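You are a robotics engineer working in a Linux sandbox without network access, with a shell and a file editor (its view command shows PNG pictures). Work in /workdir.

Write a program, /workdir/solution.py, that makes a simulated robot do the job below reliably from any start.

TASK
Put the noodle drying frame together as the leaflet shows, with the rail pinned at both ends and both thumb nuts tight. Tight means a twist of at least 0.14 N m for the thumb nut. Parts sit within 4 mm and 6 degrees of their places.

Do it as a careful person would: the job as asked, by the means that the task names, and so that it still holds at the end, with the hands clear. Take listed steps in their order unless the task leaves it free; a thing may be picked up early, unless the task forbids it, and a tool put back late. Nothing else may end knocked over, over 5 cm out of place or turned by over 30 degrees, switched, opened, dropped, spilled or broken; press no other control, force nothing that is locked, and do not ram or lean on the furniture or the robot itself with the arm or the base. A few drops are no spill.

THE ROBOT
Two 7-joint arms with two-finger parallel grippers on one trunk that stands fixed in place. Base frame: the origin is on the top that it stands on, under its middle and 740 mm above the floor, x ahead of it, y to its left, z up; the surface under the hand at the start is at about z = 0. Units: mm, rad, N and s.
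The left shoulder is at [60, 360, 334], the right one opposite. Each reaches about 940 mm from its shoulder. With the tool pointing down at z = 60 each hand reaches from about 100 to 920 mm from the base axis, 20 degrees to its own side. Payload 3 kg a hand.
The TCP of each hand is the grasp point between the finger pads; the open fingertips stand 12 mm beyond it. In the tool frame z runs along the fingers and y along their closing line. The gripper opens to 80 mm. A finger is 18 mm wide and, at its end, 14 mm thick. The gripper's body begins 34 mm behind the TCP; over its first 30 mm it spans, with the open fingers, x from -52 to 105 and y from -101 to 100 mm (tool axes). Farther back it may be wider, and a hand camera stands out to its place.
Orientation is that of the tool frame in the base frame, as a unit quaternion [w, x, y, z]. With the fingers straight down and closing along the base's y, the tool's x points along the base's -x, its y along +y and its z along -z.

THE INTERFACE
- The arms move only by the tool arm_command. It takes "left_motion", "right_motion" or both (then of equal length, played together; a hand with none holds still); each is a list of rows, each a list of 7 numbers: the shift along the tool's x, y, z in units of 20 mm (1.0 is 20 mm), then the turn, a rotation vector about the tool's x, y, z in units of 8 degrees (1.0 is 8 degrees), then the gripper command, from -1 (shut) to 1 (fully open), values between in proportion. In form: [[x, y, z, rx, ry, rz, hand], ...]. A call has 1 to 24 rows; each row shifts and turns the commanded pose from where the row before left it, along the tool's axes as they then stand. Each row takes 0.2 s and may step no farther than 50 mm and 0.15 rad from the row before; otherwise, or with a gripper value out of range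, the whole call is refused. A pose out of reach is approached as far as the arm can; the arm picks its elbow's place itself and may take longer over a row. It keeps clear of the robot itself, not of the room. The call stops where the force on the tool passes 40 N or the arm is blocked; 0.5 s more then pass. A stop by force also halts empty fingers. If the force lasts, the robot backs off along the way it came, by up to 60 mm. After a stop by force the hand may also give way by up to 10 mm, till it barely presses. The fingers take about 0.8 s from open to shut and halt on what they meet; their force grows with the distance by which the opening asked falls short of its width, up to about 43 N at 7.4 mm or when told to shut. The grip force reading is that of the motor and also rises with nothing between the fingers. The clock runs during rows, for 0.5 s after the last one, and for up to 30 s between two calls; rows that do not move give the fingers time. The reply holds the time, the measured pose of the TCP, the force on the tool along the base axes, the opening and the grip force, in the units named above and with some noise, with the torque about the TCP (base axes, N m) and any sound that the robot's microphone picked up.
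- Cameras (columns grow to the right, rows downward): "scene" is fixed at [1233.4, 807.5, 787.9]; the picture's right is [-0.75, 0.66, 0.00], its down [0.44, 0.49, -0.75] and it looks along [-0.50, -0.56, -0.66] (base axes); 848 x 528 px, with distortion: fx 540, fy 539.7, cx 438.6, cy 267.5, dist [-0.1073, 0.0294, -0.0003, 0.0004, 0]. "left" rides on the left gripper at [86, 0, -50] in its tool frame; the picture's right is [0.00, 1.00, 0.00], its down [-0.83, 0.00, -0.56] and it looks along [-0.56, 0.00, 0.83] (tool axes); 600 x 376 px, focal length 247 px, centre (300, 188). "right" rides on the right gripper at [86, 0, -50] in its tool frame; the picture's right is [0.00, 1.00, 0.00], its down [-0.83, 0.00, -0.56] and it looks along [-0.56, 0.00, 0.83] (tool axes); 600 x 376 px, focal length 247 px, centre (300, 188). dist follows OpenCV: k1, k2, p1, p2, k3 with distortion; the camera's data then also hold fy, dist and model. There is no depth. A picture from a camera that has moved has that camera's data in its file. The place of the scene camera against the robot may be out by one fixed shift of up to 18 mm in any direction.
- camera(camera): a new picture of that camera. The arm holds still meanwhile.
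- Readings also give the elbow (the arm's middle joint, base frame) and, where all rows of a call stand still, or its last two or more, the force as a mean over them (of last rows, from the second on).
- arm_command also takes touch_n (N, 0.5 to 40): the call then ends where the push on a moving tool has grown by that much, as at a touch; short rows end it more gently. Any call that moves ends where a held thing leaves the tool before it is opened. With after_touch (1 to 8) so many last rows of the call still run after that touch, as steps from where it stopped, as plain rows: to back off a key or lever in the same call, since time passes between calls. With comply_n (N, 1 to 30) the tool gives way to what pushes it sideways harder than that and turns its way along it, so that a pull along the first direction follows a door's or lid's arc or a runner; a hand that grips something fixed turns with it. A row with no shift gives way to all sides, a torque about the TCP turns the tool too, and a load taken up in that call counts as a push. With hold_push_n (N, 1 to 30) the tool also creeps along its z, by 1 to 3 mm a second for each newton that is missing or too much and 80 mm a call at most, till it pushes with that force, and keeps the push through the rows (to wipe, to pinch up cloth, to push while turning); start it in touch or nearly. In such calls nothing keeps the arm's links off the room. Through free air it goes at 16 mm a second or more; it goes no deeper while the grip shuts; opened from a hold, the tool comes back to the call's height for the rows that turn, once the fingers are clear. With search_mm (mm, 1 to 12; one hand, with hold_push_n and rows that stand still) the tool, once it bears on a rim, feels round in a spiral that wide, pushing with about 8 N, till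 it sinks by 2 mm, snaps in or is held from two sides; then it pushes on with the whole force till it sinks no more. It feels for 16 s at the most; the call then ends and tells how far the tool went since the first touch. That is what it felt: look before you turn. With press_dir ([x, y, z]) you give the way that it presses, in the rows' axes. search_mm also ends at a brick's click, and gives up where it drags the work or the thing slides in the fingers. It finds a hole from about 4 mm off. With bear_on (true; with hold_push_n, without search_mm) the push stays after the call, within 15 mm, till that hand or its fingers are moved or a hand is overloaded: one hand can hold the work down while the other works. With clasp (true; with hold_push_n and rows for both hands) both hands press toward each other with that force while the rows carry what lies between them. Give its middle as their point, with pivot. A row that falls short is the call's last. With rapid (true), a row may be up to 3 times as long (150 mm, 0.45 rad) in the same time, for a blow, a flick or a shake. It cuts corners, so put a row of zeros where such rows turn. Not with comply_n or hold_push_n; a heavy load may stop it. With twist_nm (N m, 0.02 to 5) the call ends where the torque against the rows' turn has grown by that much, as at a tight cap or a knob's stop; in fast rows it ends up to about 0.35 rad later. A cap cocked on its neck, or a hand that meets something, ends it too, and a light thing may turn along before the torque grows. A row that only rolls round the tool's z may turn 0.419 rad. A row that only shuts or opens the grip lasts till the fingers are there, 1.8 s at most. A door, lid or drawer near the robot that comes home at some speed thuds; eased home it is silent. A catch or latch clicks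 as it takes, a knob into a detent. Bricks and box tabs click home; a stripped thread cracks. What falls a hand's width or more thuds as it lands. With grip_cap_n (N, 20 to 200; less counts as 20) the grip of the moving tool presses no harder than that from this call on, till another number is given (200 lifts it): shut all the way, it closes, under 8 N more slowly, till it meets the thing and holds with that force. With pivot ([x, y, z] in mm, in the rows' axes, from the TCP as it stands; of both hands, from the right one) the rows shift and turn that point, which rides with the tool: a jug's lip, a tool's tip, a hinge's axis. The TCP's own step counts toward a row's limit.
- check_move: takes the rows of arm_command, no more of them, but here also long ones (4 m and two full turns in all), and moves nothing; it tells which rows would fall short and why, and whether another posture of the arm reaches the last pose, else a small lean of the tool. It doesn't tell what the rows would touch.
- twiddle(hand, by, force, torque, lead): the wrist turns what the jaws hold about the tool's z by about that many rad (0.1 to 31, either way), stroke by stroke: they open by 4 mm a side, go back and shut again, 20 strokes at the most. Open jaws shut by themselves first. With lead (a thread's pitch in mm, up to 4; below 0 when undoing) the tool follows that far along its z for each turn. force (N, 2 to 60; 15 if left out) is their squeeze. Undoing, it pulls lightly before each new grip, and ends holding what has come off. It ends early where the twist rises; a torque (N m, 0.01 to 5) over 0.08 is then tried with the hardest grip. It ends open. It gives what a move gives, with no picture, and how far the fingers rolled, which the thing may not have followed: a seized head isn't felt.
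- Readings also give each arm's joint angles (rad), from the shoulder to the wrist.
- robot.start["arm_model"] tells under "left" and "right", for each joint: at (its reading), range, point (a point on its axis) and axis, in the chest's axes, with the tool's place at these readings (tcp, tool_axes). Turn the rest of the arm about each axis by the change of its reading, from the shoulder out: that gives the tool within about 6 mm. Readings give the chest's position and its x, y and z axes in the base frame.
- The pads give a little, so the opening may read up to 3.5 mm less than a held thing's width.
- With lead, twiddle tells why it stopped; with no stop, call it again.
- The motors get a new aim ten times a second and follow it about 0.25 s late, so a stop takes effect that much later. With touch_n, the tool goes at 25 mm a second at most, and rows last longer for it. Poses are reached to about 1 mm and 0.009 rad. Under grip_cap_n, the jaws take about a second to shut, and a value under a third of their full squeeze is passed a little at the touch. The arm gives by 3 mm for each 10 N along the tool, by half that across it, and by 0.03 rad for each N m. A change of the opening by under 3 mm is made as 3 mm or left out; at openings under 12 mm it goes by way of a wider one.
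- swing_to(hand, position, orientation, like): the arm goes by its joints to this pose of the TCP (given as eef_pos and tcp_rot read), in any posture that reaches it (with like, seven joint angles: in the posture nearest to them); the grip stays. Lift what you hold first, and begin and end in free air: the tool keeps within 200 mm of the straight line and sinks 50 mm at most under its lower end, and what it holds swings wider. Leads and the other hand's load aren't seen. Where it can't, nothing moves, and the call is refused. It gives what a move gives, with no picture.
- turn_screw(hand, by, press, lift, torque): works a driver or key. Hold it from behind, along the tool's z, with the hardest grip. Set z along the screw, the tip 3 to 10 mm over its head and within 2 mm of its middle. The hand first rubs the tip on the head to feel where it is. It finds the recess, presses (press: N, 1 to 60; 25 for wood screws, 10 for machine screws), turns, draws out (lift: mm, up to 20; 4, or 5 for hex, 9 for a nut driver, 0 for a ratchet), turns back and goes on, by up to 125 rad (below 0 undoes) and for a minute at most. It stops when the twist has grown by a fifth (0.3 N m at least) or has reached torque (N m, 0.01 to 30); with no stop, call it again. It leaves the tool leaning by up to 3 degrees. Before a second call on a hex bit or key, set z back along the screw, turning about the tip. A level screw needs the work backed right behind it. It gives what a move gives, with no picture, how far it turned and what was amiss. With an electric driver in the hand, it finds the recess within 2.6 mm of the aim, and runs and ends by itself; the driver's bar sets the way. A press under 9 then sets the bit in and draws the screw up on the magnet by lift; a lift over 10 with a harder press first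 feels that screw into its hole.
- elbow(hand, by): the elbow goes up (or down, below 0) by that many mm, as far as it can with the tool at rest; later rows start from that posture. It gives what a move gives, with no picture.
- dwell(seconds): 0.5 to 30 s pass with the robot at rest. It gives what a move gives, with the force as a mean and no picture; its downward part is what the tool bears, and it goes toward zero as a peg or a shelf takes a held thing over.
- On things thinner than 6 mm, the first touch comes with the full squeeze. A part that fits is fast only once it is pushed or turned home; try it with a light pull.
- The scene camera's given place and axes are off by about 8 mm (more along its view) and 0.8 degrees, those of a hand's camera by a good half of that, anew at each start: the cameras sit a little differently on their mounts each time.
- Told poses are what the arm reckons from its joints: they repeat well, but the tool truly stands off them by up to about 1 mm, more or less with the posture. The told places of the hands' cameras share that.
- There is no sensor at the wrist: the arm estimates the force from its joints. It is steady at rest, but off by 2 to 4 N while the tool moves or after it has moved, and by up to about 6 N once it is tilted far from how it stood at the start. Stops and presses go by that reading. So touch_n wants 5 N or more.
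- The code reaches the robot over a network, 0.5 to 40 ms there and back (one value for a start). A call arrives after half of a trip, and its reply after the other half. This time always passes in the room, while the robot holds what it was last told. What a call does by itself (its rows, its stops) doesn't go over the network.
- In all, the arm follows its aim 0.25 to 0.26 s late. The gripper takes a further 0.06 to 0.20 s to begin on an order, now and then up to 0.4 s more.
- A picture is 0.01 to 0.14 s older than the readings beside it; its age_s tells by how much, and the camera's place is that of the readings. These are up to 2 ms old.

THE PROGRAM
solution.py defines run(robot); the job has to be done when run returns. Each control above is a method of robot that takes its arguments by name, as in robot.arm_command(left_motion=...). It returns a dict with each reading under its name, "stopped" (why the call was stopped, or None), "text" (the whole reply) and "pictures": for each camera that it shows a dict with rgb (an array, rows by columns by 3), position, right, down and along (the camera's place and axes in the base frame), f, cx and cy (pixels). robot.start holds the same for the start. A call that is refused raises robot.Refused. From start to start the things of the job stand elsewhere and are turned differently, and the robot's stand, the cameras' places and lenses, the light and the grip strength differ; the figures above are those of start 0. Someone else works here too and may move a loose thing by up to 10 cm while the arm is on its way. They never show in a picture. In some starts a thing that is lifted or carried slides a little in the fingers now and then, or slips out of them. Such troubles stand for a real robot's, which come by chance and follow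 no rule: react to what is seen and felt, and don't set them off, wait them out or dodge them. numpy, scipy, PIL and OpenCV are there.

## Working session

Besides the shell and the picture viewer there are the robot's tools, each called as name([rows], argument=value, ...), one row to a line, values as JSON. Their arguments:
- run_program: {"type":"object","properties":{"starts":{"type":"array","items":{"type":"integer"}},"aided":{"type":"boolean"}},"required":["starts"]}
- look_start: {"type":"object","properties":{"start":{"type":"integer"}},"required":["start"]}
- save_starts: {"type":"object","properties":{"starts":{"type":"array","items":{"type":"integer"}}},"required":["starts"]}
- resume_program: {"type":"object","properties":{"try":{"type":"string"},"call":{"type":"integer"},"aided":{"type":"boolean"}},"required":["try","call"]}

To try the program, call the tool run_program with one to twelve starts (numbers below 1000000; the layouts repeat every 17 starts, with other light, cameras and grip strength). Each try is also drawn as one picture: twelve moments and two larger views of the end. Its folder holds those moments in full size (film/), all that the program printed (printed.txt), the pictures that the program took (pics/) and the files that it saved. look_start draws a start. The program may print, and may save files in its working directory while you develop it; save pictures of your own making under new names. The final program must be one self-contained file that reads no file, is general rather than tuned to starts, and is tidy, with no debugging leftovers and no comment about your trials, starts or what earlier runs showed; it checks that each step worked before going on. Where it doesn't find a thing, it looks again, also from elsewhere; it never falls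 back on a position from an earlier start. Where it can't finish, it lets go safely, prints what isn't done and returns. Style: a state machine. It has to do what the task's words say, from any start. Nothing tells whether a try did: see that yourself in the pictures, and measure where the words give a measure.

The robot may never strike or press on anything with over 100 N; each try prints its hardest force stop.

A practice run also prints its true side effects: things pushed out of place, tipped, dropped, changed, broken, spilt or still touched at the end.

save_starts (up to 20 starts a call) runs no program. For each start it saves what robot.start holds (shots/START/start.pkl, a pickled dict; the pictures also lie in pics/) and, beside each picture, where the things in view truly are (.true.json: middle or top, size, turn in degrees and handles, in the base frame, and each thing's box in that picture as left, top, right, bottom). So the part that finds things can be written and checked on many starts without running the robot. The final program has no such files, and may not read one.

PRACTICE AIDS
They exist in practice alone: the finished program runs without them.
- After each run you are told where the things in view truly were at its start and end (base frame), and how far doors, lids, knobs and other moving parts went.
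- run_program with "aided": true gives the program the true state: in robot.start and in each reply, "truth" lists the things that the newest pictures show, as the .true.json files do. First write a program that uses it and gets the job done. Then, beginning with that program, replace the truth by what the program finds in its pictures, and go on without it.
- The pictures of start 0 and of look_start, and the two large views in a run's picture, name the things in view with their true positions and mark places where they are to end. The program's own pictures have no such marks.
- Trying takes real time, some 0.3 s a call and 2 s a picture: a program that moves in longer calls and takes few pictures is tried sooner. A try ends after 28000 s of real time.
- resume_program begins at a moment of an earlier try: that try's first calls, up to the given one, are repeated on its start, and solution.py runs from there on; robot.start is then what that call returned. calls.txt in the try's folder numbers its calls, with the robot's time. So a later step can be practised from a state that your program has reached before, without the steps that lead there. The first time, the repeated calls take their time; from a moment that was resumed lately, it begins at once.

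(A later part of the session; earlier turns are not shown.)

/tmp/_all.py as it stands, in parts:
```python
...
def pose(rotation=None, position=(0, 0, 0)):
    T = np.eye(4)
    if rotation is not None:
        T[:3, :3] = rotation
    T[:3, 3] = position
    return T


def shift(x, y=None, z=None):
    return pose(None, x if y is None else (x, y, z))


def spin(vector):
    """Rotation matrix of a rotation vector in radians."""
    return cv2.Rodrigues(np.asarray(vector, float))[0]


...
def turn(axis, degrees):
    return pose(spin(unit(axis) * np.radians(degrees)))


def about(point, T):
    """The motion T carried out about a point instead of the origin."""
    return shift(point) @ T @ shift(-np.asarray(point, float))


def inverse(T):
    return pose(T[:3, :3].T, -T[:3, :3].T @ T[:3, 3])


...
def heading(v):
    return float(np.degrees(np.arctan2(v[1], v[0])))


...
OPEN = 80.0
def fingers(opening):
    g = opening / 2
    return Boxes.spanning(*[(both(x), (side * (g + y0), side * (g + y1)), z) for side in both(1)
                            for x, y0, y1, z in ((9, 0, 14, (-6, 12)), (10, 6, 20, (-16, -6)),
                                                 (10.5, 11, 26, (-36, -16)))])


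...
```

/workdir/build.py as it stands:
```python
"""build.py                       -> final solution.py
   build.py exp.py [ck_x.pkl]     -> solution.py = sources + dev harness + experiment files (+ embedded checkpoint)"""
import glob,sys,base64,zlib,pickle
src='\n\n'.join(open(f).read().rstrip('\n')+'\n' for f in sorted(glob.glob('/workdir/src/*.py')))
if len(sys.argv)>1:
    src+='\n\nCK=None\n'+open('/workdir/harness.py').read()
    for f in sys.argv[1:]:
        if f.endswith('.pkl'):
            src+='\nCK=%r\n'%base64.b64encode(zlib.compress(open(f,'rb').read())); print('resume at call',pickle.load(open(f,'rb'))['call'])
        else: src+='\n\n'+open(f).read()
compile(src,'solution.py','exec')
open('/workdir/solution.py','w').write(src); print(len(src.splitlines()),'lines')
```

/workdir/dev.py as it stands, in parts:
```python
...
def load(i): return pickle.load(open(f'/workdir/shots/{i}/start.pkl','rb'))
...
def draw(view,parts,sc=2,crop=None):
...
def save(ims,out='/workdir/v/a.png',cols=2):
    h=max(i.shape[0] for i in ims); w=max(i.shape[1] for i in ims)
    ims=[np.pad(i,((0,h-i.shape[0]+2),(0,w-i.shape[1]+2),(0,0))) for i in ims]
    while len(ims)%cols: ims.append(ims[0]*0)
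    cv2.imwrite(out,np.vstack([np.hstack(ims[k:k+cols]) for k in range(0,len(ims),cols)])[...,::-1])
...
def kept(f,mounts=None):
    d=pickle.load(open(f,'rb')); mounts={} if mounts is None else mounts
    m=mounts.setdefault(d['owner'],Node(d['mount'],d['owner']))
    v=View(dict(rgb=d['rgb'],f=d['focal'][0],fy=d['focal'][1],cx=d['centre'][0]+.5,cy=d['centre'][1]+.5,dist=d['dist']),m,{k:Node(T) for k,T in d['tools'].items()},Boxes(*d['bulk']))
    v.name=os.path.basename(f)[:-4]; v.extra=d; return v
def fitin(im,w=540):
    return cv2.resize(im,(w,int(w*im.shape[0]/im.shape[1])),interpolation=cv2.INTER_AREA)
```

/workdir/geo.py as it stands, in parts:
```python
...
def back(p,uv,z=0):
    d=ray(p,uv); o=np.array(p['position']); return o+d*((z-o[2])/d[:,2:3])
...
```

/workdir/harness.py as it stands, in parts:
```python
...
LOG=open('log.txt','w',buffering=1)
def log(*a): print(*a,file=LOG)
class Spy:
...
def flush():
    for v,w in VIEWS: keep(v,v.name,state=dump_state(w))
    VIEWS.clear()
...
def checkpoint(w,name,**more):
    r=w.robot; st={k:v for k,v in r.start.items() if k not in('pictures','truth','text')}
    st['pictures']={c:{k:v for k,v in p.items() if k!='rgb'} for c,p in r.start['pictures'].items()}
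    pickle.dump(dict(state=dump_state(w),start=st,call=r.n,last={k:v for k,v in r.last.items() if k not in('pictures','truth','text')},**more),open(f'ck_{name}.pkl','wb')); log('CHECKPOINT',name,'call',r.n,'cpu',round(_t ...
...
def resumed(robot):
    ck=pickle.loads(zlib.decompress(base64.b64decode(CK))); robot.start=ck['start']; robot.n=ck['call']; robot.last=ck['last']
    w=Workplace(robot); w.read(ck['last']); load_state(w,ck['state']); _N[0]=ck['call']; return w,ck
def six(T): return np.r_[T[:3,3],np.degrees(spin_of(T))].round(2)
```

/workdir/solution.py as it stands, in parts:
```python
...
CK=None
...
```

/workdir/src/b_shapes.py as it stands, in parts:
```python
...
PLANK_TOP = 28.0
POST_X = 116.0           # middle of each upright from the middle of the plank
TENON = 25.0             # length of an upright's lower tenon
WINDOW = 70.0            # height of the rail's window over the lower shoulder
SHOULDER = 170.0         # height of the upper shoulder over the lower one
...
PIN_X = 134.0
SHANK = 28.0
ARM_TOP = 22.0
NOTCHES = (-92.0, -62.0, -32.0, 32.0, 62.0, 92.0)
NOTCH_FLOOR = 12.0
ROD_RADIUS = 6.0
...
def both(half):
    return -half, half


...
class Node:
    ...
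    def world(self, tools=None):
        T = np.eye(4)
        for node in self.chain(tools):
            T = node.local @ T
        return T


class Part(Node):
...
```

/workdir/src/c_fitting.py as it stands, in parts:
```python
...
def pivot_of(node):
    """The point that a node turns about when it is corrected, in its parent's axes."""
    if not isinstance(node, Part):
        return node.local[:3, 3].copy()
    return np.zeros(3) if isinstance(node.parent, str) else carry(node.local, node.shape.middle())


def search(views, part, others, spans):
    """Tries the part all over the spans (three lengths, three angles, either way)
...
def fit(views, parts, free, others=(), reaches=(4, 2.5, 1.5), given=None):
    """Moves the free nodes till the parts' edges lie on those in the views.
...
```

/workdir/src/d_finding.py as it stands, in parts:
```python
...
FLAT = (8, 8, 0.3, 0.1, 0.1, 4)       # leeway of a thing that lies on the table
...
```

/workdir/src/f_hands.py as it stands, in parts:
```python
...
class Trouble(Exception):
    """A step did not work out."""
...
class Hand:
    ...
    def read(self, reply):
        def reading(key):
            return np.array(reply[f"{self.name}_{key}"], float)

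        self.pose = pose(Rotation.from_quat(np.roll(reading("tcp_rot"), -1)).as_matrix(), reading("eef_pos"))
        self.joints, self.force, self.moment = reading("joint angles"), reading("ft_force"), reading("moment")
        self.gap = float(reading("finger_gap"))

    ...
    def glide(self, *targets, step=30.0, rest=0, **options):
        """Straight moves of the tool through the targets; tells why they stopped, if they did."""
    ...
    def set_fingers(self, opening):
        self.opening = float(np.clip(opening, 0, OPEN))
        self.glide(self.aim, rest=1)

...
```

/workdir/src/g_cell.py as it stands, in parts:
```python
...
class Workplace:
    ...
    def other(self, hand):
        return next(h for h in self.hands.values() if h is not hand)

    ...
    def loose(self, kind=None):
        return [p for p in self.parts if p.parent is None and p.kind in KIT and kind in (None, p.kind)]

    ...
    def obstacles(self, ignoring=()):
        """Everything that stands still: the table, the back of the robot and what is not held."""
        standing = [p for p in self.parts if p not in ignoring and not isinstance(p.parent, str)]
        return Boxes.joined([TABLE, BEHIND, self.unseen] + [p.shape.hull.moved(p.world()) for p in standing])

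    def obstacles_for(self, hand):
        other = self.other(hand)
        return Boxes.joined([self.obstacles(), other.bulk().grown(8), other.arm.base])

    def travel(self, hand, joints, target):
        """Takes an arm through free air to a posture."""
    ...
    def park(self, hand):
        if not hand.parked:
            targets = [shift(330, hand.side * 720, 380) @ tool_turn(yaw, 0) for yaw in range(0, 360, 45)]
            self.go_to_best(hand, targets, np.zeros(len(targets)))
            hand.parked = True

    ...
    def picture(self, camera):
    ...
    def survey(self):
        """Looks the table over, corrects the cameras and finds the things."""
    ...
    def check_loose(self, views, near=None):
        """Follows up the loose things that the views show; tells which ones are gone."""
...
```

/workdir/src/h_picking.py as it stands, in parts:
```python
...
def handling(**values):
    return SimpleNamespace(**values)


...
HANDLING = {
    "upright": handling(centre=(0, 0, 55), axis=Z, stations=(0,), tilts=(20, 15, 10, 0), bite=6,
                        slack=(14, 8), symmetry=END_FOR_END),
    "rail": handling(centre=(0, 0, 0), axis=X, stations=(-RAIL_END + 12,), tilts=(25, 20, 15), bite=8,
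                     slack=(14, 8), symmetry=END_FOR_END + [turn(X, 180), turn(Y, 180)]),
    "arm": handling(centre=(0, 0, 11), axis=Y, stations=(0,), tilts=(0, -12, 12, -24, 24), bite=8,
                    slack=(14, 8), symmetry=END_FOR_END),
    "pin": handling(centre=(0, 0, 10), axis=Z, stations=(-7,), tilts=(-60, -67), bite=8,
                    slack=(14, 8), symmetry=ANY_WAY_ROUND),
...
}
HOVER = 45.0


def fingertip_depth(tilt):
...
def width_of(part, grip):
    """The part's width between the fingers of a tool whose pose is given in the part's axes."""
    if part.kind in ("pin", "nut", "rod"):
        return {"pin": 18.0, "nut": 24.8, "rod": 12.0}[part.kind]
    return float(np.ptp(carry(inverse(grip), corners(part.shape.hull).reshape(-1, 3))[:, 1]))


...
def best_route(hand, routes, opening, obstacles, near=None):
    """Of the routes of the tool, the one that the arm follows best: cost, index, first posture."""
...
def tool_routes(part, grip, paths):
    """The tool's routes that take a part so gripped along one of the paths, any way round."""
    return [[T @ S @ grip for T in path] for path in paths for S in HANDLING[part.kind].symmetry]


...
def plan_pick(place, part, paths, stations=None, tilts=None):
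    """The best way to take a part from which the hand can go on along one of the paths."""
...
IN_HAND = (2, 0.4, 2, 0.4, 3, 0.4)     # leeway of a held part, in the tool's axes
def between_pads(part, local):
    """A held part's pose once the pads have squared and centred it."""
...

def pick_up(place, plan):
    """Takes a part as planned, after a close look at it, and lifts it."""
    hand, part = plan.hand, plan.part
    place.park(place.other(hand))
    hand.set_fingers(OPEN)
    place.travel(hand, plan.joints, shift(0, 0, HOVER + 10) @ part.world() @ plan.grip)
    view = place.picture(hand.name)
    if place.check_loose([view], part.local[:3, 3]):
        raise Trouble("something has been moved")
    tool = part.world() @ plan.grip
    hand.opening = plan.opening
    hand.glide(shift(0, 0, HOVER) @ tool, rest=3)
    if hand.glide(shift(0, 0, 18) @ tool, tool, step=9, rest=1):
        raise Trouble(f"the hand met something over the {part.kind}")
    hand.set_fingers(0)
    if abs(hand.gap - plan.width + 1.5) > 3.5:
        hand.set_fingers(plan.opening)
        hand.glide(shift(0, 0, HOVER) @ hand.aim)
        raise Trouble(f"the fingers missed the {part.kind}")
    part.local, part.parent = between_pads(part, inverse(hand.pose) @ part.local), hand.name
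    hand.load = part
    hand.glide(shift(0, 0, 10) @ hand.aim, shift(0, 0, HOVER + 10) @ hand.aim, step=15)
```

```bash
cd /workdir && d=$(ls -d runs/* | tail -1); echo $d; grep -v -e "joints allow" -e camera $d/log.txt | cut -c1-220 | tail -50
```

```text
runs/008_start2
#1 t=1.0 arm_c l [627.1, 285.4, 381.1] F[-0.6, -0.7, -0.7] gap 80.0 {'rows': 2} 
#2 t=2.1 arm_c r [580.1, -227.3, 380.2] F[0.0, 0.4, -0.5] gap 80.0 {'rows': 3} 
#3 t=5.0 swing r [329.5, -719.7, 379.7] F[0.6, 0.7, 0.2] gap 80.0 {'dq': 0.003} 
#4 t=6.6 swing l [636.9, 190.8, 339.8] F[0.1, -0.3, 0.1] gap 80.0 {'dq': 0.005} 
   = v001l
#6 t=8.3 swing l [620.9, 537.7, 339.8] F[0.8, -0.8, 0.0] gap 80.0 {'dq': 0.004} 
   = v002l
#8 t=10.7 swing l [329.9, 720.2, 380.5] F[-0.1, -0.5, -0.9] gap 80.0 {'dq': 0.025} 
#9 t=13.9 swing r [621.3, -207.7, 340.6] F[0.3, 0.1, 0.1] gap 80.0 {'dq': 0.029} 
   = v003r
#11 t=16.2 swing r [600.5, -541.9, 340.0] F[-0.5, -0.2, -1.1] gap 80.0 {'dq': 0.017} 
   = v004r
#13 t=21.8 swing r [616.1, 109.8, 178.9] F[0.0, 1.3, -0.1] gap 80.0 {'dq': 0.039} 
   = v005r
#15 t=24.1 swing r [620.0, 99.9, 177.2] F[0.4, -0.4, -1.0] gap 80.0 {'dq': 0.023} 
   = v006r
#17 t=27.8 swing r [694.3, 129.4, 176.3] F[0.6, 0.4, -0.4] gap 80.0 {'dq': 0.01} 
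   = v007r
#19 t=29.8 swing r [712.0, -430.7, 319.2] F[0.7, 0.3, -0.9] gap 80.0 {'dq': 0.006} 
#20 t=32.3 swing r [330.7, -719.0, 380.0] F[-0.5, 0.1, -0.2] gap 80.0 {'dq': 0.036} 
   = v008s
#22 t=35.2 swing l [600.2, 178.5, 178.1] F[-0.7, -1.0, -1.5] gap 80.0 {'dq': 0.022} 
   = v009l
#24 t=39.2 swing l [694.0, 129.8, 176.4] F[-0.5, -0.1, -1.6] gap 80.0 {'dq': 0.024} 
   = v010l
#26 t=42.4 swing l [546.1, 113.9, 153.4] F[-0.6, 1.6, -2.5] gap 80.0 {'dq': 0.05} 
   = v011l
CHECKPOINT survey call 27 cpu 18.5
[('leaflet', 0), ('plank', 0), ('block', 0.76), ('upright', 0.97), ('upright', 0.95), ('rail', 0.97), ('arm', 0.93), ('arm', 0.89), ('rod', 0.95), ('rod', 0.94), ('rod', 0.94), ('rod', 0.94), ('rod', 0.93), ('rod', 0.93)
left 0.3938130314075985 [  -8.83   -0.01   55.01 -147.45   -0.11 -103.15] [-0.27  0.67  0.12  1.97 -0.08  0.16 -0.1 ]
left 0.38151163858630655 [  -8.87   -0.02   55.01 -147.44   -0.16 -103.13] [-0.24  0.67  0.18  1.98 -0.33  0.16  0.15]
#28 t=58.1 arm_c l [546.3, 113.9, 153.4] F[-0.5, 1.6, -2.2] gap 80.0 {'rows': 2} 
#29 t=61.3 swing l [725.4, 375.7, 72.2] F[0.0, 0.6, 0.1] gap 80.0 {'dq': 0.015} 
   = v012l
#31 t=62.9 arm_c l [725.6, 375.6, 62.4] F[-0.4, -0.1, 0.1] gap 60.0 {'rows': 4} 
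#32 t=64.6 arm_c l [725.3, 375.2, 17.6] F[-0.8, -0.4, 0.3] gap 60.0 {'rows': 6} 
#33 t=65.9 arm_c l [725.8, 375.6, 17.7] F[-2.0, -0.4, 2.1] gap 45.8 {'rows': 2} 
#34 t=67.3 arm_c l [725.6, 375.4, 72.2] F[-0.4, -0.5, -1.6] gap 45.8 {'rows': 4} 
   = v013l
in hand [ 0.12  0.19 -0.44 -0.13  0.05 -0.31] 1.0 [0.3  0.14 0.14 0.22 0.04 0.09]
0.26494709962361573 1 [-0.02  0.71  0.31  1.84  1.3   1.08  0.68]
#36 t=69.3 swing l [671.4, 235.7, 200.6] F[0.5, 0.3, 0.4] gap 45.8 {'dq': 0.001} 
#37 t=71.1 swing l [630.2, 49.7, 127.2] F[-0.2, 0.2, 0.5] gap 45.8 {'dq': 0.003} 
   = v014l
in hand [-0.04 -0.01  0.04 -0.05  0.    0.  ] dict_values([np.float64(1.0), np.float64(1.0)]) dict_values([array([0.33, 0.11, 0.15, 0.19, 0.04, 0.08]), array([2.01, 0.31, 0.3 , 0.1 , 0.1 , 1.05])])
```

```bash
cd /workdir && cat >> dev.py <<'E'
def stateparts(s):
    P=[Part(k,T) for k,T,_,_ in s['parts']]
    for p,(_,_,par,ex) in zip(P,s['parts']): p.parent=P[par] if isinstance(par,int) else par
    return P
def withstate(f):
    v=kept(f); s=v.extra['state']; v.table_colour=s['colours'].get(v.mount.parent or 'scene'); return v,stateparts(s)
E
cat > sv.py <<'E'
"""sv.py run cols width names... : overlay of the saved state on saved views (name! = no overlay)"""
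from dev import *
d=sorted(glob.glob('/workdir/runs/*'+sys.argv[1]+'*'))[-1] if sys.argv[1]!='-' else sorted(glob.glob('/workdir/runs/*'))[-1]
ims=[]
for n in sys.argv[4:]:
    crop=None
    if ':' in n: n,c=n.split(':'); crop=[int(x) for x in c.split(',')]
    f=glob.glob(f'{d}/v{int(n.rstrip("!")):03d}?.pkl')[0]; v,P=withstate(f)
    im=draw(v,[] if n.endswith('!') else [p for p in P if p.kind!='leaflet'],4 if crop else 2,crop); im=fitin(im,int(sys.argv[3])); cv2.putText(im,v.name,(3,14),0,.5,(255,255,0),1); ims.append(im)
save(ims,cols=int(sys.argv[2])); print('ok',d)
E
python3 sv.py - 2 700 12 13 14 11
```

```text
ok /workdir/runs/008_start2
```

View /workdir/v/a.png

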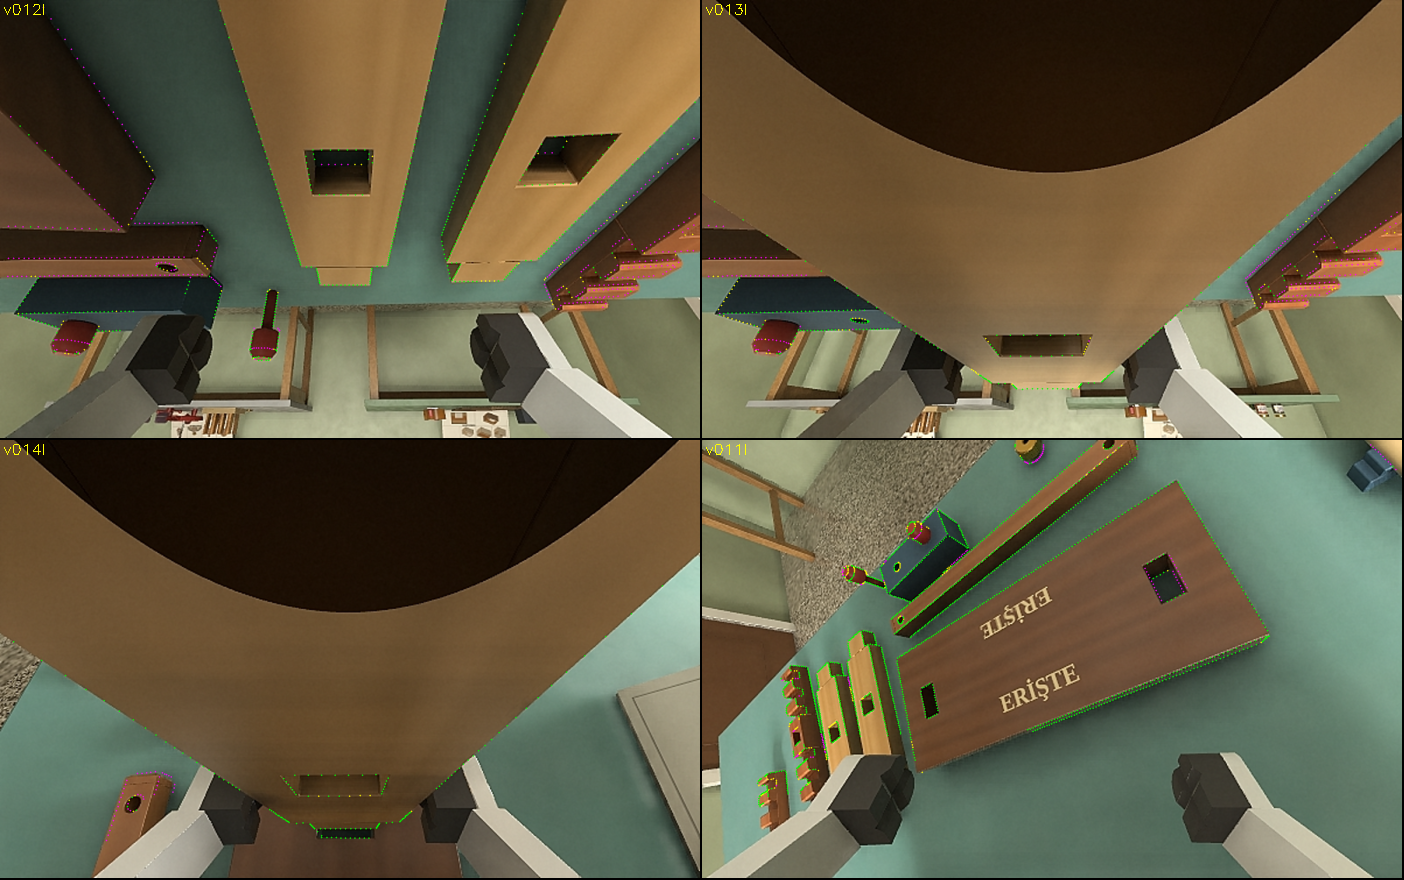

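```bash
cd /workdir && cat > x3.py <<'E'
def run(robot):
    robot=Spy(robot); w,ck=resumed(robot)
    try:
        seat=w.plank.world()@shift(-POST_X,0,PLANK_TOP)
        paths=[[shift(0,0,z)@seat for z in (TENON+20,TENON,0)]]
        plans=[p for p in (plan_pick(w,u,paths) for u in w.loose('upright')) if p]
        plan=min(plans,key=lambda p:p.cost); pick_up(w,plan); hand,part=plan.hand,plan.part
        v=w.picture(hand.name); r=fit([v],[part],{part:IN_HAND},w.parts)
        routes=tool_routes(part,inverse(part.local),paths)
        c,k,q=best_route(hand,routes,plan.width+5,w.obstacles(),hand.joints)
        w.travel(hand,q,routes[k][0]); checkpoint(w,'hover',route=routes[k])
        home=routes[k][2]
        for off in [(0,0),(1.5,0),(0,1.5),(-2,2),(2.5,-1),(0,0)]:
            d=w.plank.local[:3,:3]@np.r_[off,0]
            log('OFFSET',off)
            hand.glide(shift(d+(0,0,TENON+3))@home,step=8,rest=1); p0=hand.pose
            log('   before',six(inverse(seat)@hand.pose@part.local)[:3])
            hand.glide(hand.aim,rest=2,hold_push_n=10,search_mm=5,press_dir=(hand.aim[:3,:3].T@-Z).tolist())
            hand.aim=hand.pose
            log('   after',six(inverse(seat)@hand.pose@part.local)[:3])
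            hand.glide(shift(0,0,TENON+10-(hand.pose[2,3]-home[2,3]))@hand.pose,step=8,rest=1)
            v=w.picture('scene'); b=w.plank.local; fit([v],[w.plank],{w.plank:FLAT},w.parts); log('   plank moved',six(inverse(b)@w.plank.local)); w.plank.local=b
    finally: flush()
E
python3 build.py x3.py runs/008_start2/ck_survey.pkl; python3 sv.py - 2 500 11:430,60,540,160 9
```

```text
resume at call 27
1613 lines
ok /workdir/runs/008_start2
```

resume_program(try="008_start2", call=27, aided=true)

```text
start 2: the program ran to its end; ended at 172 s after 34 calls; force stops 0; side effects: nr upright2 is still touched; picture: runs/009_start2/film.png
truly, at the start (base frame, mm): frame plank middle [645.0, 156.0, 14.0], turned 82.0 degrees; frame upright middle [691.0, 377.0, 8.0], turned 0.0 degrees; notched arm middle [739.0, 521.0, 11.0], turned -87.0 degrees; locking pin middle [817.0, 202.0, 26.0], turned 90.0 degrees; frame upright middle [690.0, 448.0, 8.0], turned 3.0 degrees; notched arm middle [617.0, 631.0, 11.0], turned 87.0 degrees; locking pin middle [850.0, 311.0, 24.0], turned 171.0 degrees; frame rail middle [762.0, 149.0, 10.0], turned 87.0 degrees; drying rod middle [691.0, -308.0, 16.0], turned 175.0 degrees; drying rod middle [694.0, -268.0, 16.0], turned 175.0 degrees; drying rod middle [699.0, -224.0, 16.0], turned 175.0 degrees; drying rod middle [703.0, -183.0, 16.0], turned 175.0 degrees; drying rod middle [707.0, -141.0, 16.0], turned 175.0 degrees; drying rod middle [711.0, -99.0, 16.0], turned 175.0 degrees; thumb nut middle [747.0, -43.0, 8.0], turned -110.0 degrees; thumb nut middle [833.0, 67.0, 8.0], turned -143.0 degrees
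truly, at the end (base frame, mm): frame plank middle [645.0, 155.0, 14.0], turned 83.0 degrees; frame upright middle [691.0, 377.0, 8.0], turned 0.0 degrees; notched arm middle [739.0, 521.0, 11.0], turned -87.0 degrees; locking pin middle [817.0, 202.0, 26.0], turned 90.0 degrees; frame upright middle [623.0, 44.0, 155.0], turned -97.0 degrees; notched arm middle [617.0, 631.0, 11.0], turned 87.0 degrees; locking pin middle [850.0, 311.0, 24.0], turned 171.0 degrees; frame rail middle [762.0, 149.0, 10.0], turned 87.0 degrees; drying rod middle [691.0, -308.0, 16.0], turned 175.0 degrees; drying rod middle [694.0, -268.0, 16.0], turned 175.0 degrees; drying rod middle [699.0, -224.0, 16.0], turned 175.0 degrees; drying rod middle [703.0, -183.0, 16.0], turned 175.0 degrees; drying rod middle [707.0, -141.0, 16.0], turned 175.0 degrees; drying rod middle [711.0, -99.0, 16.0], turned 175.0 degrees; thumb nut middle [747.0, -43.0, 8.0], turned -110.0 degrees; thumb nut middle [833.0, 67.0, 8.0], turned -143.0 degrees
```

```bash
cd /workdir && cat > lg.sh <<'E'
#!/bin/bash
# lg.sh [run-substring] [tail n] [width]
d=$(ls -d /workdir/runs/*${1#-}* | tail -1); echo $d
grep -v -e " camera " $d/log.txt | sed -E 's/(left|right) joints allow a turn[^]]*\]( \| )?//' | grep -v '^ *$' | cut -c1-${3:-230} | tail -${2:-40}
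E
chmod +x lg.sh; ./lg.sh - 52 330
```

```text
/workdir/runs/009_start2
   before [ 0.16  0.29 28.51]
#39 t=78.1 arm_c l [635.7, 51.9, 82.8] F[-3.7, 6.4, 11.2] gap 45.8 {'hold_push_n': 10, 'search_mm': 5, 'press_dir': [-0.94, 0.01, 0.34], 'rows': 3} 
     the left tool went since the first touch: [5.7, 1.5, -1.2]
   after [ 3.19 -5.28 -0.42]
#40 t=79.9 arm_c l [635.2, 49.7, 116.5] F[-1.3, -0.8, 0.1] gap 45.8 {'rows': 6} 
   = v030s
   plank moved [ 1.3  -1.6  -0.02  0.01 -0.    1.34]
OFFSET (1.5, 0)
#42 t=81.1 arm_c l [629.2, 48.9, 109.6] F[-0.1, -0.6, 0.3] gap 45.8 {'rows': 3} 
   before [-0.84  0.43 26.42]
#43 t=98.3 arm_c l [632.9, 53.4, 107.9] F[-1.5, 0.8, 7.8] gap 45.8 {'hold_push_n': 10, 'search_mm': 5, 'press_dir': [-0.94, 0.01, 0.34], 'rows': 3} 
     the left tool went since the first touch: [3.3, 4.5, -1.2]
   after [ 3.63 -2.13 24.8 ]
#44 t=99.4 arm_c l [633.3, 53.4, 115.6] F[2.0, -0.4, -0.3] gap 45.8 {'rows': 3} 
   = v031s
   plank moved [ 1.28 -1.55 -0.02  0.01 -0.01  1.35]
OFFSET (0, 1.5)
#46 t=100.6 arm_c l [628.7, 50.1, 108.2] F[1.3, 0.2, 0.3] gap 45.8 {'rows': 3} 
   before [ 0.5   0.57 24.99]
#47 t=117.8 arm_c l [625.8, 54.4, 106.5] F[-1.2, -1.2, 6.9] gap 45.8 {'hold_push_n': 10, 'search_mm': 5, 'press_dir': [-0.94, 0.01, 0.34], 'rows': 3} 
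     the left tool went since the first touch: [-3.4, 4.5, -1.1]
   after [ 3.98  4.53 23.36]
#48 t=118.9 arm_c l [626.8, 55.6, 115.5] F[0.6, -0.5, 0.0] gap 45.8 {'rows': 3} 
   = v032s
   plank moved [ 1.28 -1.55 -0.03  0.01 -0.01  1.32]
OFFSET (-2, 2)
#50 t=120.1 arm_c l [628.4, 49.3, 109.3] F[0.7, 0.3, 0.4] gap 45.8 {'rows': 3} 
   before [-0.27  0.76 26.08]
#51 t=137.3 arm_c l [627.9, 54.7, 106.1] F[-0.5, -0.6, 6.0] gap 45.8 {'hold_push_n': 10, 'search_mm': 5, 'press_dir': [-0.94, 0.01, 0.34], 'rows': 3} 
     the left tool went since the first touch: [-1.0, 5.5, -0.8]
   after [ 4.9   2.36 22.91]
#52 t=138.4 arm_c l [628.7, 55.7, 114.8] F[1.5, -1.1, -1.1] gap 45.8 {'rows': 3} 
   = v033s
   plank moved [ 1.27 -1.52 -0.02  0.01 -0.01  1.32]
OFFSET (2.5, -1)
#54 t=139.7 arm_c l [631.5, 53.3, 109.0] F[0.4, 0.5, -0.8] gap 45.8 {'rows': 3} 
   before [ 4.13 -1.39 25.77]
#55 t=151.0 arm_c l [633.9, 57.7, 90.6] F[0.2, -0.5, 1.9] gap 45.8 {'hold_push_n': 10, 'search_mm': 5, 'press_dir': [-0.94, 0.01, 0.34], 'rows': 3} stopped in row 3 (left hand): it sank and bears again, or is held from two sides; the commanded pose is now the measured one
     the left tool went since the first touch: [1.7, 4.7, -15.3] | stopped in row 3 (left hand): it sank and bears again, or is held from two sides; the commanded pose is now the measured one
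   after [ 8.83 -3.21  7.37]
#56 t=152.5 arm_c l [633.6, 57.9, 118.4] F[1.5, -1.5, -0.3] gap 45.8 {'rows': 5} 
   = v034s
   plank moved [ 1.02 -0.22 -0.02  0.01 -0.    0.83]
OFFSET (0, 0)
#58 t=153.8 arm_c l [630.0, 50.2, 111.2] F[0.6, -0.8, -1.1] gap 45.8 {'rows': 3} 
   before [ 0.44 -0.03 28.04]
#59 t=171.3 arm_c l [625.1, 50.2, 105.1] F[3.6, -1.2, 7.3] gap 45.8 {'hold_push_n': 10, 'search_mm': 5, 'press_dir': [-0.94, 0.01, 0.34], 'rows': 3} 
     the left tool went since the first touch: [-5.2, 0.2, -0.7]
   after [-0.61  4.54 22.01]
#60 t=172.4 arm_c l [624.8, 51.0, 115.4] F[1.2, 0.4, -0.8] gap 45.8 {'rows': 3} 
   = v035s
   plank moved [-0.52  0.26 -0.02  0.01 -0.    0.45]
```

View /workdir/v/a.png

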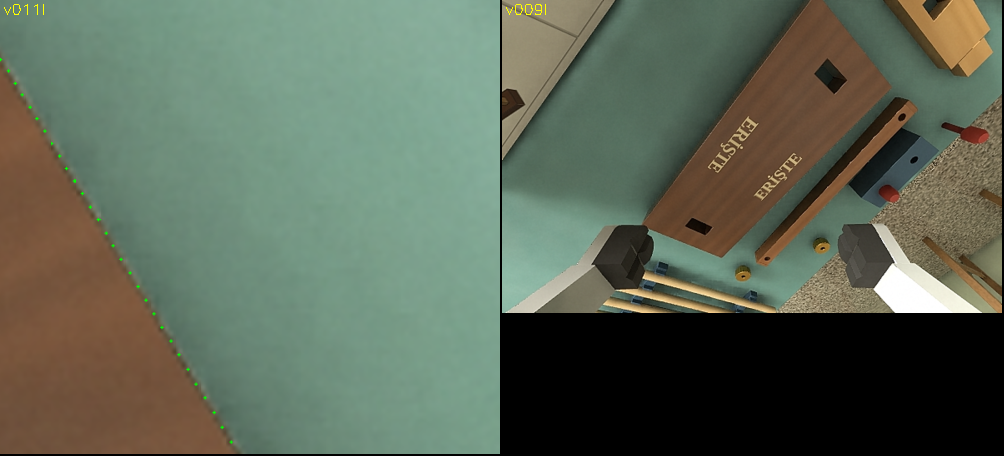

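```bash
cd /workdir
python3 - <<'E'
p='/workdir/src/c_fitting.py'; s=open(p).read()
s=s.replace('''    if not isinstance(node, Part):
        return node.local[:3, 3].copy()''','''    if not isinstance(node, Part) or isinstance(node.parent, Part):
        return node.local[:3, 3].copy()''')
open(p,'w').write(s)
p='/workdir/src/h_picking.py'; s=open(p).read()
s=s.replace('''    return [[T @ S @ grip for T in path] for path in paths for S in HANDLING[part.kind].symmetry]''',
'''    routes = [[T @ S @ grip for T in path] for path in paths for S in HANDLING[part.kind].symmetry]
    return [route + [route[-1] @ shift(0, 0, -RETREAT)] for route in routes]''')
s=s.replace("HOVER = 45.0\n","HOVER = 45.0\nRETREAT = 40.0\n")
s=s.replace("tilts=(-60, -67), bite=8","tilts=(-60, -67, 15, 0), bite=4.7")
s=s[:s.index('def pick_up(')]+'''def pick_up(place, plan):
    """Takes a part as planned, after a close look at it, and lifts it."""
    hand, part = plan.hand, plan.part
    place.park(place.other(hand))
    hand.set_fingers(OPEN)
    place.travel(hand, plan.joints, shift(0, 0, HOVER + 10) @ part.world() @ plan.grip)
    view = place.picture(hand.name)
    if place.check_loose([view], part.local[:3, 3]):
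        raise Trouble("something has been moved")
    tool = part.world() @ plan.grip
    hand.opening = plan.opening
    hand.glide(shift(0, 0, HOVER) @ tool, rest=3)
    if hand.glide(shift(0, 0, 18) @ tool, tool, step=9, rest=1):
        raise Trouble(f"the hand met something over the {part.kind}")
    hand.set_fingers(0)
    if abs(hand.gap - plan.width + 1.5) > 3.5:
        hand.set_fingers(plan.opening)
        hand.glide(shift(0, 0, HOVER) @ hand.aim)
        raise Trouble(f"the fingers missed the {part.kind}")
    part.local, part.parent = between_pads(part, inverse(hand.pose) @ part.local), hand.name
    hand.load = part
    hand.glide(shift(0, 0, 10) @ hand.aim, shift(0, 0, HOVER + 10) @ hand.aim, step=15)


def check_grip(place, hand, views):
    """Makes sure that the hand still holds its part and finds how it sits in the fingers."""
    part = hand.load
    if hand.gap < width_of(part, inverse(part.local)) - 5:
        raise Trouble(f"the {part.kind} has slipped out of the fingers")
    before = part.local
    first = fit(views, [part], {part: IN_HAND}, place.parts)
    if first.share[part] < 0.85:
        fitted, part.local = part.local, before
        search(views, part, place.parts, (14, 0, 14, 0, 20, 0))
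        if fit(views, [part], {part: IN_HAND}, place.parts).amount[part] < 1.1 * first.amount[part]:
            part.local = fitted


def let_go(hand, slack):
    """Opens the fingers a little and draws the hand back."""
    hand.set_fingers(max(hand.gap, width_of(hand.load, inverse(hand.load.local))) + slack)
    hand.load = None
    hand.glide(hand.aim @ shift(0, 0, -15), hand.aim @ shift(0, 0, -RETREAT), step=12)
'''
open(p,'w').write(s)
E
cat > src/i_joining.py <<'E'
# ----------------------------------------------------------------------------
# Putting parts into the frame
# ----------------------------------------------------------------------------

# Leeway of the plank on the table and of each part in its place
PLAY = {
    "plank": (1.5, 1.5, 0.7, 0.05, 0.05, 0.4),
    "upright": (0.4, 0.4, 0.4, 1, 1, 1),
    "rail": (1.5, 0.8, 0.5, 1, 0.3, 0.3),
    "pin": (0.5, 0.5, 0.5, 1, 1, 0.1),
    "arm": (0.4, 0.4, 0.4, 1, 1, 1.2),
    "nut": (0.3, 0.3, 1, 0.5, 0.5, 0.1),
    "rod": (2, 1.5, 1, 0.1, 0.4, 0.5),
}

# depth: how far the part goes in; hover: where it is brought first; peek: how far it is
# held aside there to show its place; corner: the corner that goes in first, leaning by
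# lean degrees, dip deep and aside by lead, before it is slid home and set straight
ENTRIES = {
    "upright": handling(depth=TENON, hover=TENON + 16, peek=5, corner=(8, 15, -TENON), lean=8, dip=2.2, lead=-1.3),
    "arm": handling(depth=20, hover=50, peek=45, corner=(8.5, 10.5, 0), lean=11, dip=1.8, lead=1.3),
    "pin": handling(depth=SHANK, hover=SHANK + 12, peek=20, corner=None),
    "nut": handling(depth=0, hover=14, peek=0, corner=None),
    "rod": handling(depth=10, hover=34, peek=0, corner=None),
}


class Slot:
    """A place in the frame: on which other place's part it sits, and where."""

    def __init__(self, kind, host, offset):
        self.kind, self.host, self.offset, self.part = kind, host, offset, None

    def seat(self):
        return self.host.part.world() @ self.offset


def frame_slots(plank):
    """The places in the leaflet's order."""
    base = SimpleNamespace(part=plank)
    uprights = [Slot("upright", base, shift(side * POST_X, 0, PLANK_TOP)) for side in both(1)]
    rail = Slot("rail", base, shift(0, 0, PLANK_TOP + WINDOW))
    height = PLANK_TOP + SHOULDER + NOTCH_FLOOR + ROD_RADIUS
    return (uprights + [rail] + [Slot("pin", rail, shift(side * PIN_X, 0, 10)) for side in both(1)]
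            + [Slot("arm", host, shift(0, 0, SHOULDER)) for host in uprights]
            + [Slot("nut", host, shift(0, 0, SHOULDER + ARM_TOP)) for host in uprights]
            + [Slot("rod", base, shift(0, y, height)) for y in NOTCHES])


def levelled(T):
    return shift(*T[:2, 3], 0) @ turn(Z, heading(T[:3, 0]))


def measure_frame(place, views, hand=None, wider=None):
    """Fits the frame as far as it is built, and what the hand holds, to the views."""
    place.plank.local = levelled(place.plank.local)
    free = {p: PLAY[p.kind] for p in place.parts if p is place.plank or isinstance(p.parent, Part)}
    free.update(wider or {})
    if hand and hand.load:
        free[hand.load] = IN_HAND
    parts = list(free)
    free.update({v.tools[v.mount.parent]: (1, 1, 1, 0.15, 0.15, 0.15) for v in views
                 if v.mount.parent and not (hand and v.mount is hand.mount)})
    return fit(views, parts, free, place.parts)


def entry_paths(kind):
    """The ways in, as poses of the part relative to its seat: from where it is looked
    at, over the rim, and on till it sits."""
    e, paths = ENTRIES[kind], []
    for sx, sy in itertools.product(both(1), both(1)) if e.corner else ((1, 1), (-1, 1)):
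        start = [shift(-sx * e.peek, 0, e.hover), shift(0, 0, e.hover)]
        if not e.corner:
            paths.append(start + [shift(0, 0, e.depth + 3), shift(0, 0, e.depth - 5), pose()])
            continue

        def leaning(share, aside, height):
            lean = pose(spin(np.radians(e.lean * share) * np.array([-sy, sx, 0])))
            return shift(sx * aside, sy * aside, e.depth + height) @ about(np.multiply(e.corner, (sx, sy, 1)), lean)

        home = -np.sign(e.lead)
        paths.append(start + [leaning(1, e.lead, 4), leaning(1, e.lead, -e.dip), leaning(1, home * 1.3, -e.dip),
                              leaning(0.5, home * 1.3, -e.dip - 1), leaning(0, home * 1.2, -e.dip - 3),
                              leaning(0, home, -e.dip - 7), shift(sx * home * 0.7, sy * home * 0.7, 0)])
    return paths


def paths_to(slot):
    return [[slot.seat() @ T for T in path] for path in entry_paths(slot.kind)]


def bring(place, hand, paths):
    """Carries the held part to the start of the best path; tells which one that is and
    relabels the part so that it follows the path as it stands."""
    part = hand.load
    symmetry = HANDLING[part.kind].symmetry
    routes = tool_routes(part, inverse(part.local), paths)
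    cost, best, joints = best_route(hand, routes, hand.gap + 5, place.obstacles_for(hand), hand.joints)
    if not np.isfinite(cost):
        raise Trouble(f"the {part.kind} cannot be brought to its place as it is held")
    part.local = part.local @ inverse(symmetry[best % len(symmetry)])
    place.travel(hand, joints, routes[best][0])
    return best // len(symmetry)


def lower_into(place, hand, slot):
    """Brings the held part to its slot and sets it in from above."""
    part, entry = hand.load, ENTRIES[slot.kind]
    path = entry_paths(slot.kind)[bring(place, hand, paths_to(slot))]

    def tools(poses):
        return [slot.seat() @ T @ inverse(part.local) for T in poses]

    def height():
        return (inverse(slot.seat()) @ hand.pose @ part.local)[2, 3]

    for attempt in range(4):
        views = [place.picture(hand.name)]
        check_grip(place, hand, views)
        measure_frame(place, views, hand)
        hand.glide(*tools(path[1:3]), step=10, rest=1)
        force = hand.force
        stopped = hand.glide(*tools(path[3:-1]), step=1.6, touch_n=16)
        print('entered',slot.kind,stopped,(inverse(slot.seat()) @ hand.pose @ part.local)[:3,3].round(1),hand.force-force,file=LOG)
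        if not stopped and height() < path[-2][2, 3] + 1.5:
            hand.glide(shift(0, 0, -0.8) @ tools(path[-1:])[0], step=4, touch_n=10)
            print('home',(inverse(slot.seat()) @ hand.pose @ part.local)[:3,3].round(1),hand.force-force,file=LOG)
            if height() < 2.5:
                return
        hand.glide(shift(0, 0, entry.hover - height()) @ hand.aim, *tools(path[:1]), step=8)
    raise Trouble(f"the {slot.kind} does not go in")


def seat(place, hand, slot):
    """Lets go of a part that is in its slot and checks that it sits there."""
    part = hand.load
    let_go(hand, 5 if slot.kind == "rod" else 10)
    part.parent, part.local, slot.part = slot.host.part, slot.offset, part
    hand.set_fingers(OPEN)
    views = [place.picture(hand.name), place.picture("scene")]
    result = measure_frame(place, views, hand, {part: np.add(PLAY[part.kind], (0, 0, 2, 0, 0, 0))})
    print('seated',part.kind,six(inverse(slot.offset)@part.local),{p.kind:round(s,2) for p,s in result.share.items()},six(place.plank.local),file=LOG)
E
cat > x4.py <<'E'
def run(robot):
    robot=Spy(robot)
    try:
        if CK: w,ck=resumed(robot)
        else: w=Workplace(robot); w.survey(); checkpoint(w,'survey')
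        slots=frame_slots(w.plank)
        for slot in slots[:2]:
            plans=[p for p in (plan_pick(w,u,paths_to(slot)) for u in w.loose(slot.kind)) if p]
            plan=min(plans,key=lambda p:p.cost); pick_up(w,plan); hand=plan.hand
            check_grip(w,hand,[w.picture(hand.name)])
            lower_into(w,hand,slot); seat(w,hand,slot)
        checkpoint(w,'uprights')
    finally: flush()
E
python3 build.py x4.py runs/008_start2/ck_survey.pkl
```

```text
resume at call 27
1770 lines
```

resume_program(try="008_start2", call=27, aided=true)

```text
start 2: the program ran to its end; ended at 96 s after 39 calls; force stops 0; side effects: none; picture: runs/010_start2/film.png
truly, at the start (base frame, mm): frame plank middle [645.0, 156.0, 14.0], turned 82.0 degrees; frame upright middle [691.0, 377.0, 8.0], turned 0.0 degrees; notched arm middle [739.0, 521.0, 11.0], turned -87.0 degrees; locking pin middle [817.0, 202.0, 26.0], turned 90.0 degrees; frame upright middle [690.0, 448.0, 8.0], turned 3.0 degrees; notched arm middle [617.0, 631.0, 11.0], turned 87.0 degrees; locking pin middle [850.0, 311.0, 24.0], turned 171.0 degrees; frame rail middle [762.0, 149.0, 10.0], turned 87.0 degrees; drying rod middle [691.0, -308.0, 16.0], turned 175.0 degrees; drying rod middle [694.0, -268.0, 16.0], turned 175.0 degrees; drying rod middle [699.0, -224.0, 16.0], turned 175.0 degrees; drying rod middle [703.0, -183.0, 16.0], turned 175.0 degrees; drying rod middle [707.0, -141.0, 16.0], turned 175.0 degrees; drying rod middle [711.0, -99.0, 16.0], turned 175.0 degrees; thumb nut middle [747.0, -43.0, 8.0], turned -110.0 degrees; thumb nut middle [833.0, 67.0, 8.0], turned -143.0 degrees
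truly, at the end (base frame, mm): frame plank middle [646.0, 156.0, 14.0], turned 82.0 degrees; frame upright middle [661.0, 270.0, 118.0], turned -97.0 degrees; notched arm middle [739.0, 521.0, 11.0], turned -87.0 degrees; locking pin middle [817.0, 202.0, 26.0], turned 90.0 degrees; frame upright middle [630.0, 42.0, 118.0], turned -98.0 degrees; notched arm middle [617.0, 631.0, 11.0], turned 87.0 degrees; locking pin middle [850.0, 311.0, 24.0], turned 171.0 degrees; frame rail middle [762.0, 149.0, 10.0], turned 87.0 degrees; drying rod middle [691.0, -308.0, 16.0], turned 175.0 degrees; drying rod middle [694.0, -268.0, 16.0], turned 175.0 degrees; drying rod middle [699.0, -224.0, 16.0], turned 175.0 degrees; drying rod middle [703.0, -183.0, 16.0], turned 175.0 degrees; drying rod middle [707.0, -141.0, 16.0], turned 175.0 degrees; drying rod middle [711.0, -99.0, 16.0], turned 175.0 degrees; thumb nut middle [747.0, -43.0, 8.0], turned -110.0 degrees; thumb nut middle [833.0, 67.0, 8.0], turned -143.0 degrees
```

```bash
cd /workdir && ./lg.sh - 52 200
```

```text
/workdir/runs/010_start2
#28 t=44.1 arm_c l [546.6, 114.2, 153.5] F[-0.6, 1.5, -2.4] gap 80.0 {'rows': 2} 
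#29 t=47.1 swing l [724.1, 449.3, 71.9] F[-0.6, -0.3, -2.1] gap 80.0 {'dq': 0.008} 
   = v028l
#31 t=48.7 arm_c l [724.1, 449.3, 62.8] F[-0.5, 0.3, -1.9] gap 60.0 {'rows': 4} 
#32 t=50.5 arm_c l [724.7, 448.7, 17.4] F[-0.6, 0.3, -0.8] gap 60.0 {'rows': 6} 
#33 t=52.3 arm_c l [724.8, 448.8, 17.4] F[-1.5, -0.1, 0.6] gap 45.8 {'rows': 2} 
#34 t=53.7 arm_c l [723.8, 449.0, 72.0] F[-1.2, -0.1, -3.2] gap 45.8 {'rows': 4} 
   = v029l
#36 t=55.8 swing l [687.1, 261.4, 200.3] F[-0.8, 1.6, -1.4] gap 45.8 {'dq': 0.006} 
#37 t=57.5 swing l [630.4, 54.5, 123.4] F[2.4, -0.5, 0.1] gap 45.8 {'dq': 0.006} 
   = v030l
#39 t=59.3 arm_c l [638.8, 38.2, 114.5] F[0.6, -0.4, 0.6] gap 45.8 {'rows': 6} 
#40 t=64.3 arm_c l [631.0, 48.5, 98.2] F[1.2, -0.9, 0.2] gap 45.8 {'touch_n': 16, 'rows': 22} 
entered upright None [-0.9 -1.1 15.4] [ 0.6 -0.5 -0.4]
#41 t=65.8 arm_c l [630.8, 49.0, 83.8] F[0.1, -0.2, 6.2] gap 45.8 {'touch_n': 10, 'rows': 5} 
home [-0.5 -0.9  1. ] [-0.5  0.2  5.6]
#42 t=67.4 arm_c l [630.7, 48.9, 83.8] F[0.7, -0.7, 1.5] gap 56.9 {'rows': 2} 
#43 t=68.9 arm_c l [634.8, 86.5, 95.8] F[0.4, -1.1, 0.9] gap 56.9 {'rows': 5} 
#44 t=70.2 arm_c l [634.8, 86.5, 95.7] F[0.4, -1.1, 0.8] gap 79.8 {'rows': 2} 
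   = v031l
   = v032s
seated upright [ 0.29  0.07  0.49 -0.07  0.2   0.04] {'plank': np.float64(0.99), 'upright': np.float64(0.98)} [644.76 156.95  -0.03  -0.    -0.01  82.68]
#47 t=71.6 arm_c l [634.8, 86.5, 95.7] F[0.4, -1.0, 0.8] gap 79.8 {'rows': 2} 
#48 t=73.2 swing l [665.3, 247.5, 96.0] F[0.8, 0.4, -0.4] gap 79.8 {'dq': 0.014} 
#49 t=74.6 swing l [725.4, 375.3, 71.5] F[-1.6, 0.8, -1.6] gap 79.8 {'dq': 0.038} 
   = v033l
#51 t=76.2 arm_c l [725.6, 376.0, 62.3] F[-0.4, 0.4, -1.5] gap 59.8 {'rows': 4} 
#52 t=78.0 arm_c l [724.7, 375.7, 16.4] F[-0.8, 0.8, -1.6] gap 59.8 {'rows': 6} 
#53 t=79.1 arm_c l [724.9, 375.5, 16.7] F[-1.3, 0.9, -1.7] gap 45.8 {'rows': 2} 
#54 t=80.4 arm_c l [725.1, 375.4, 72.1] F[0.2, 1.6, -3.0] gap 45.8 {'rows': 4} 
   = v034l
#56 t=82.5 swing l [668.7, 349.8, 200.4] F[0.6, -0.2, -0.4] gap 45.8 {'dq': 0.026} 
#57 t=84.0 swing l [660.4, 275.2, 124.6] F[2.3, 0.4, -0.1] gap 45.8 {'dq': 0.021} 
   = v035l
#59 t=85.8 arm_c l [672.0, 287.1, 113.1] F[-0.1, -0.4, 0.2] gap 45.8 {'rows': 6} 
#60 t=90.8 arm_c l [662.4, 279.0, 99.7] F[1.2, 0.5, 0.2] gap 45.8 {'touch_n': 16, 'rows': 22} 
entered upright None [ 0.7 -1.  16.1] [1.3 0.9 0. ]
#61 t=92.3 arm_c l [662.0, 278.5, 84.5] F[0.3, 0.0, 4.1] gap 45.8 {'touch_n': 10, 'rows': 5} 
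home [ 0.4 -0.9  0.9] [0.4 0.4 3.9]
#62 t=93.4 arm_c l [661.9, 279.0, 82.6] F[1.8, 0.0, 0.8] gap 56.9 {'rows': 2} 
#63 t=95.0 arm_c l [666.7, 316.1, 97.2] F[0.8, -0.1, 1.2] gap 56.9 {'rows': 5} 
#64 t=96.1 arm_c l [666.7, 316.0, 97.1] F[0.8, -0.1, 1.1] gap 79.8 {'rows': 2} 
   = v036l
   = v037s
seated upright [-0.54  0.07  1.09  0.1  -0.2  -0.07] {'plank': np.float64(0.98), 'upright': np.float64(0.96)} [645.14 156.85  -0.17  -0.    -0.01  82.15]
CHECKPOINT uprights call 66 cpu 2.8
```

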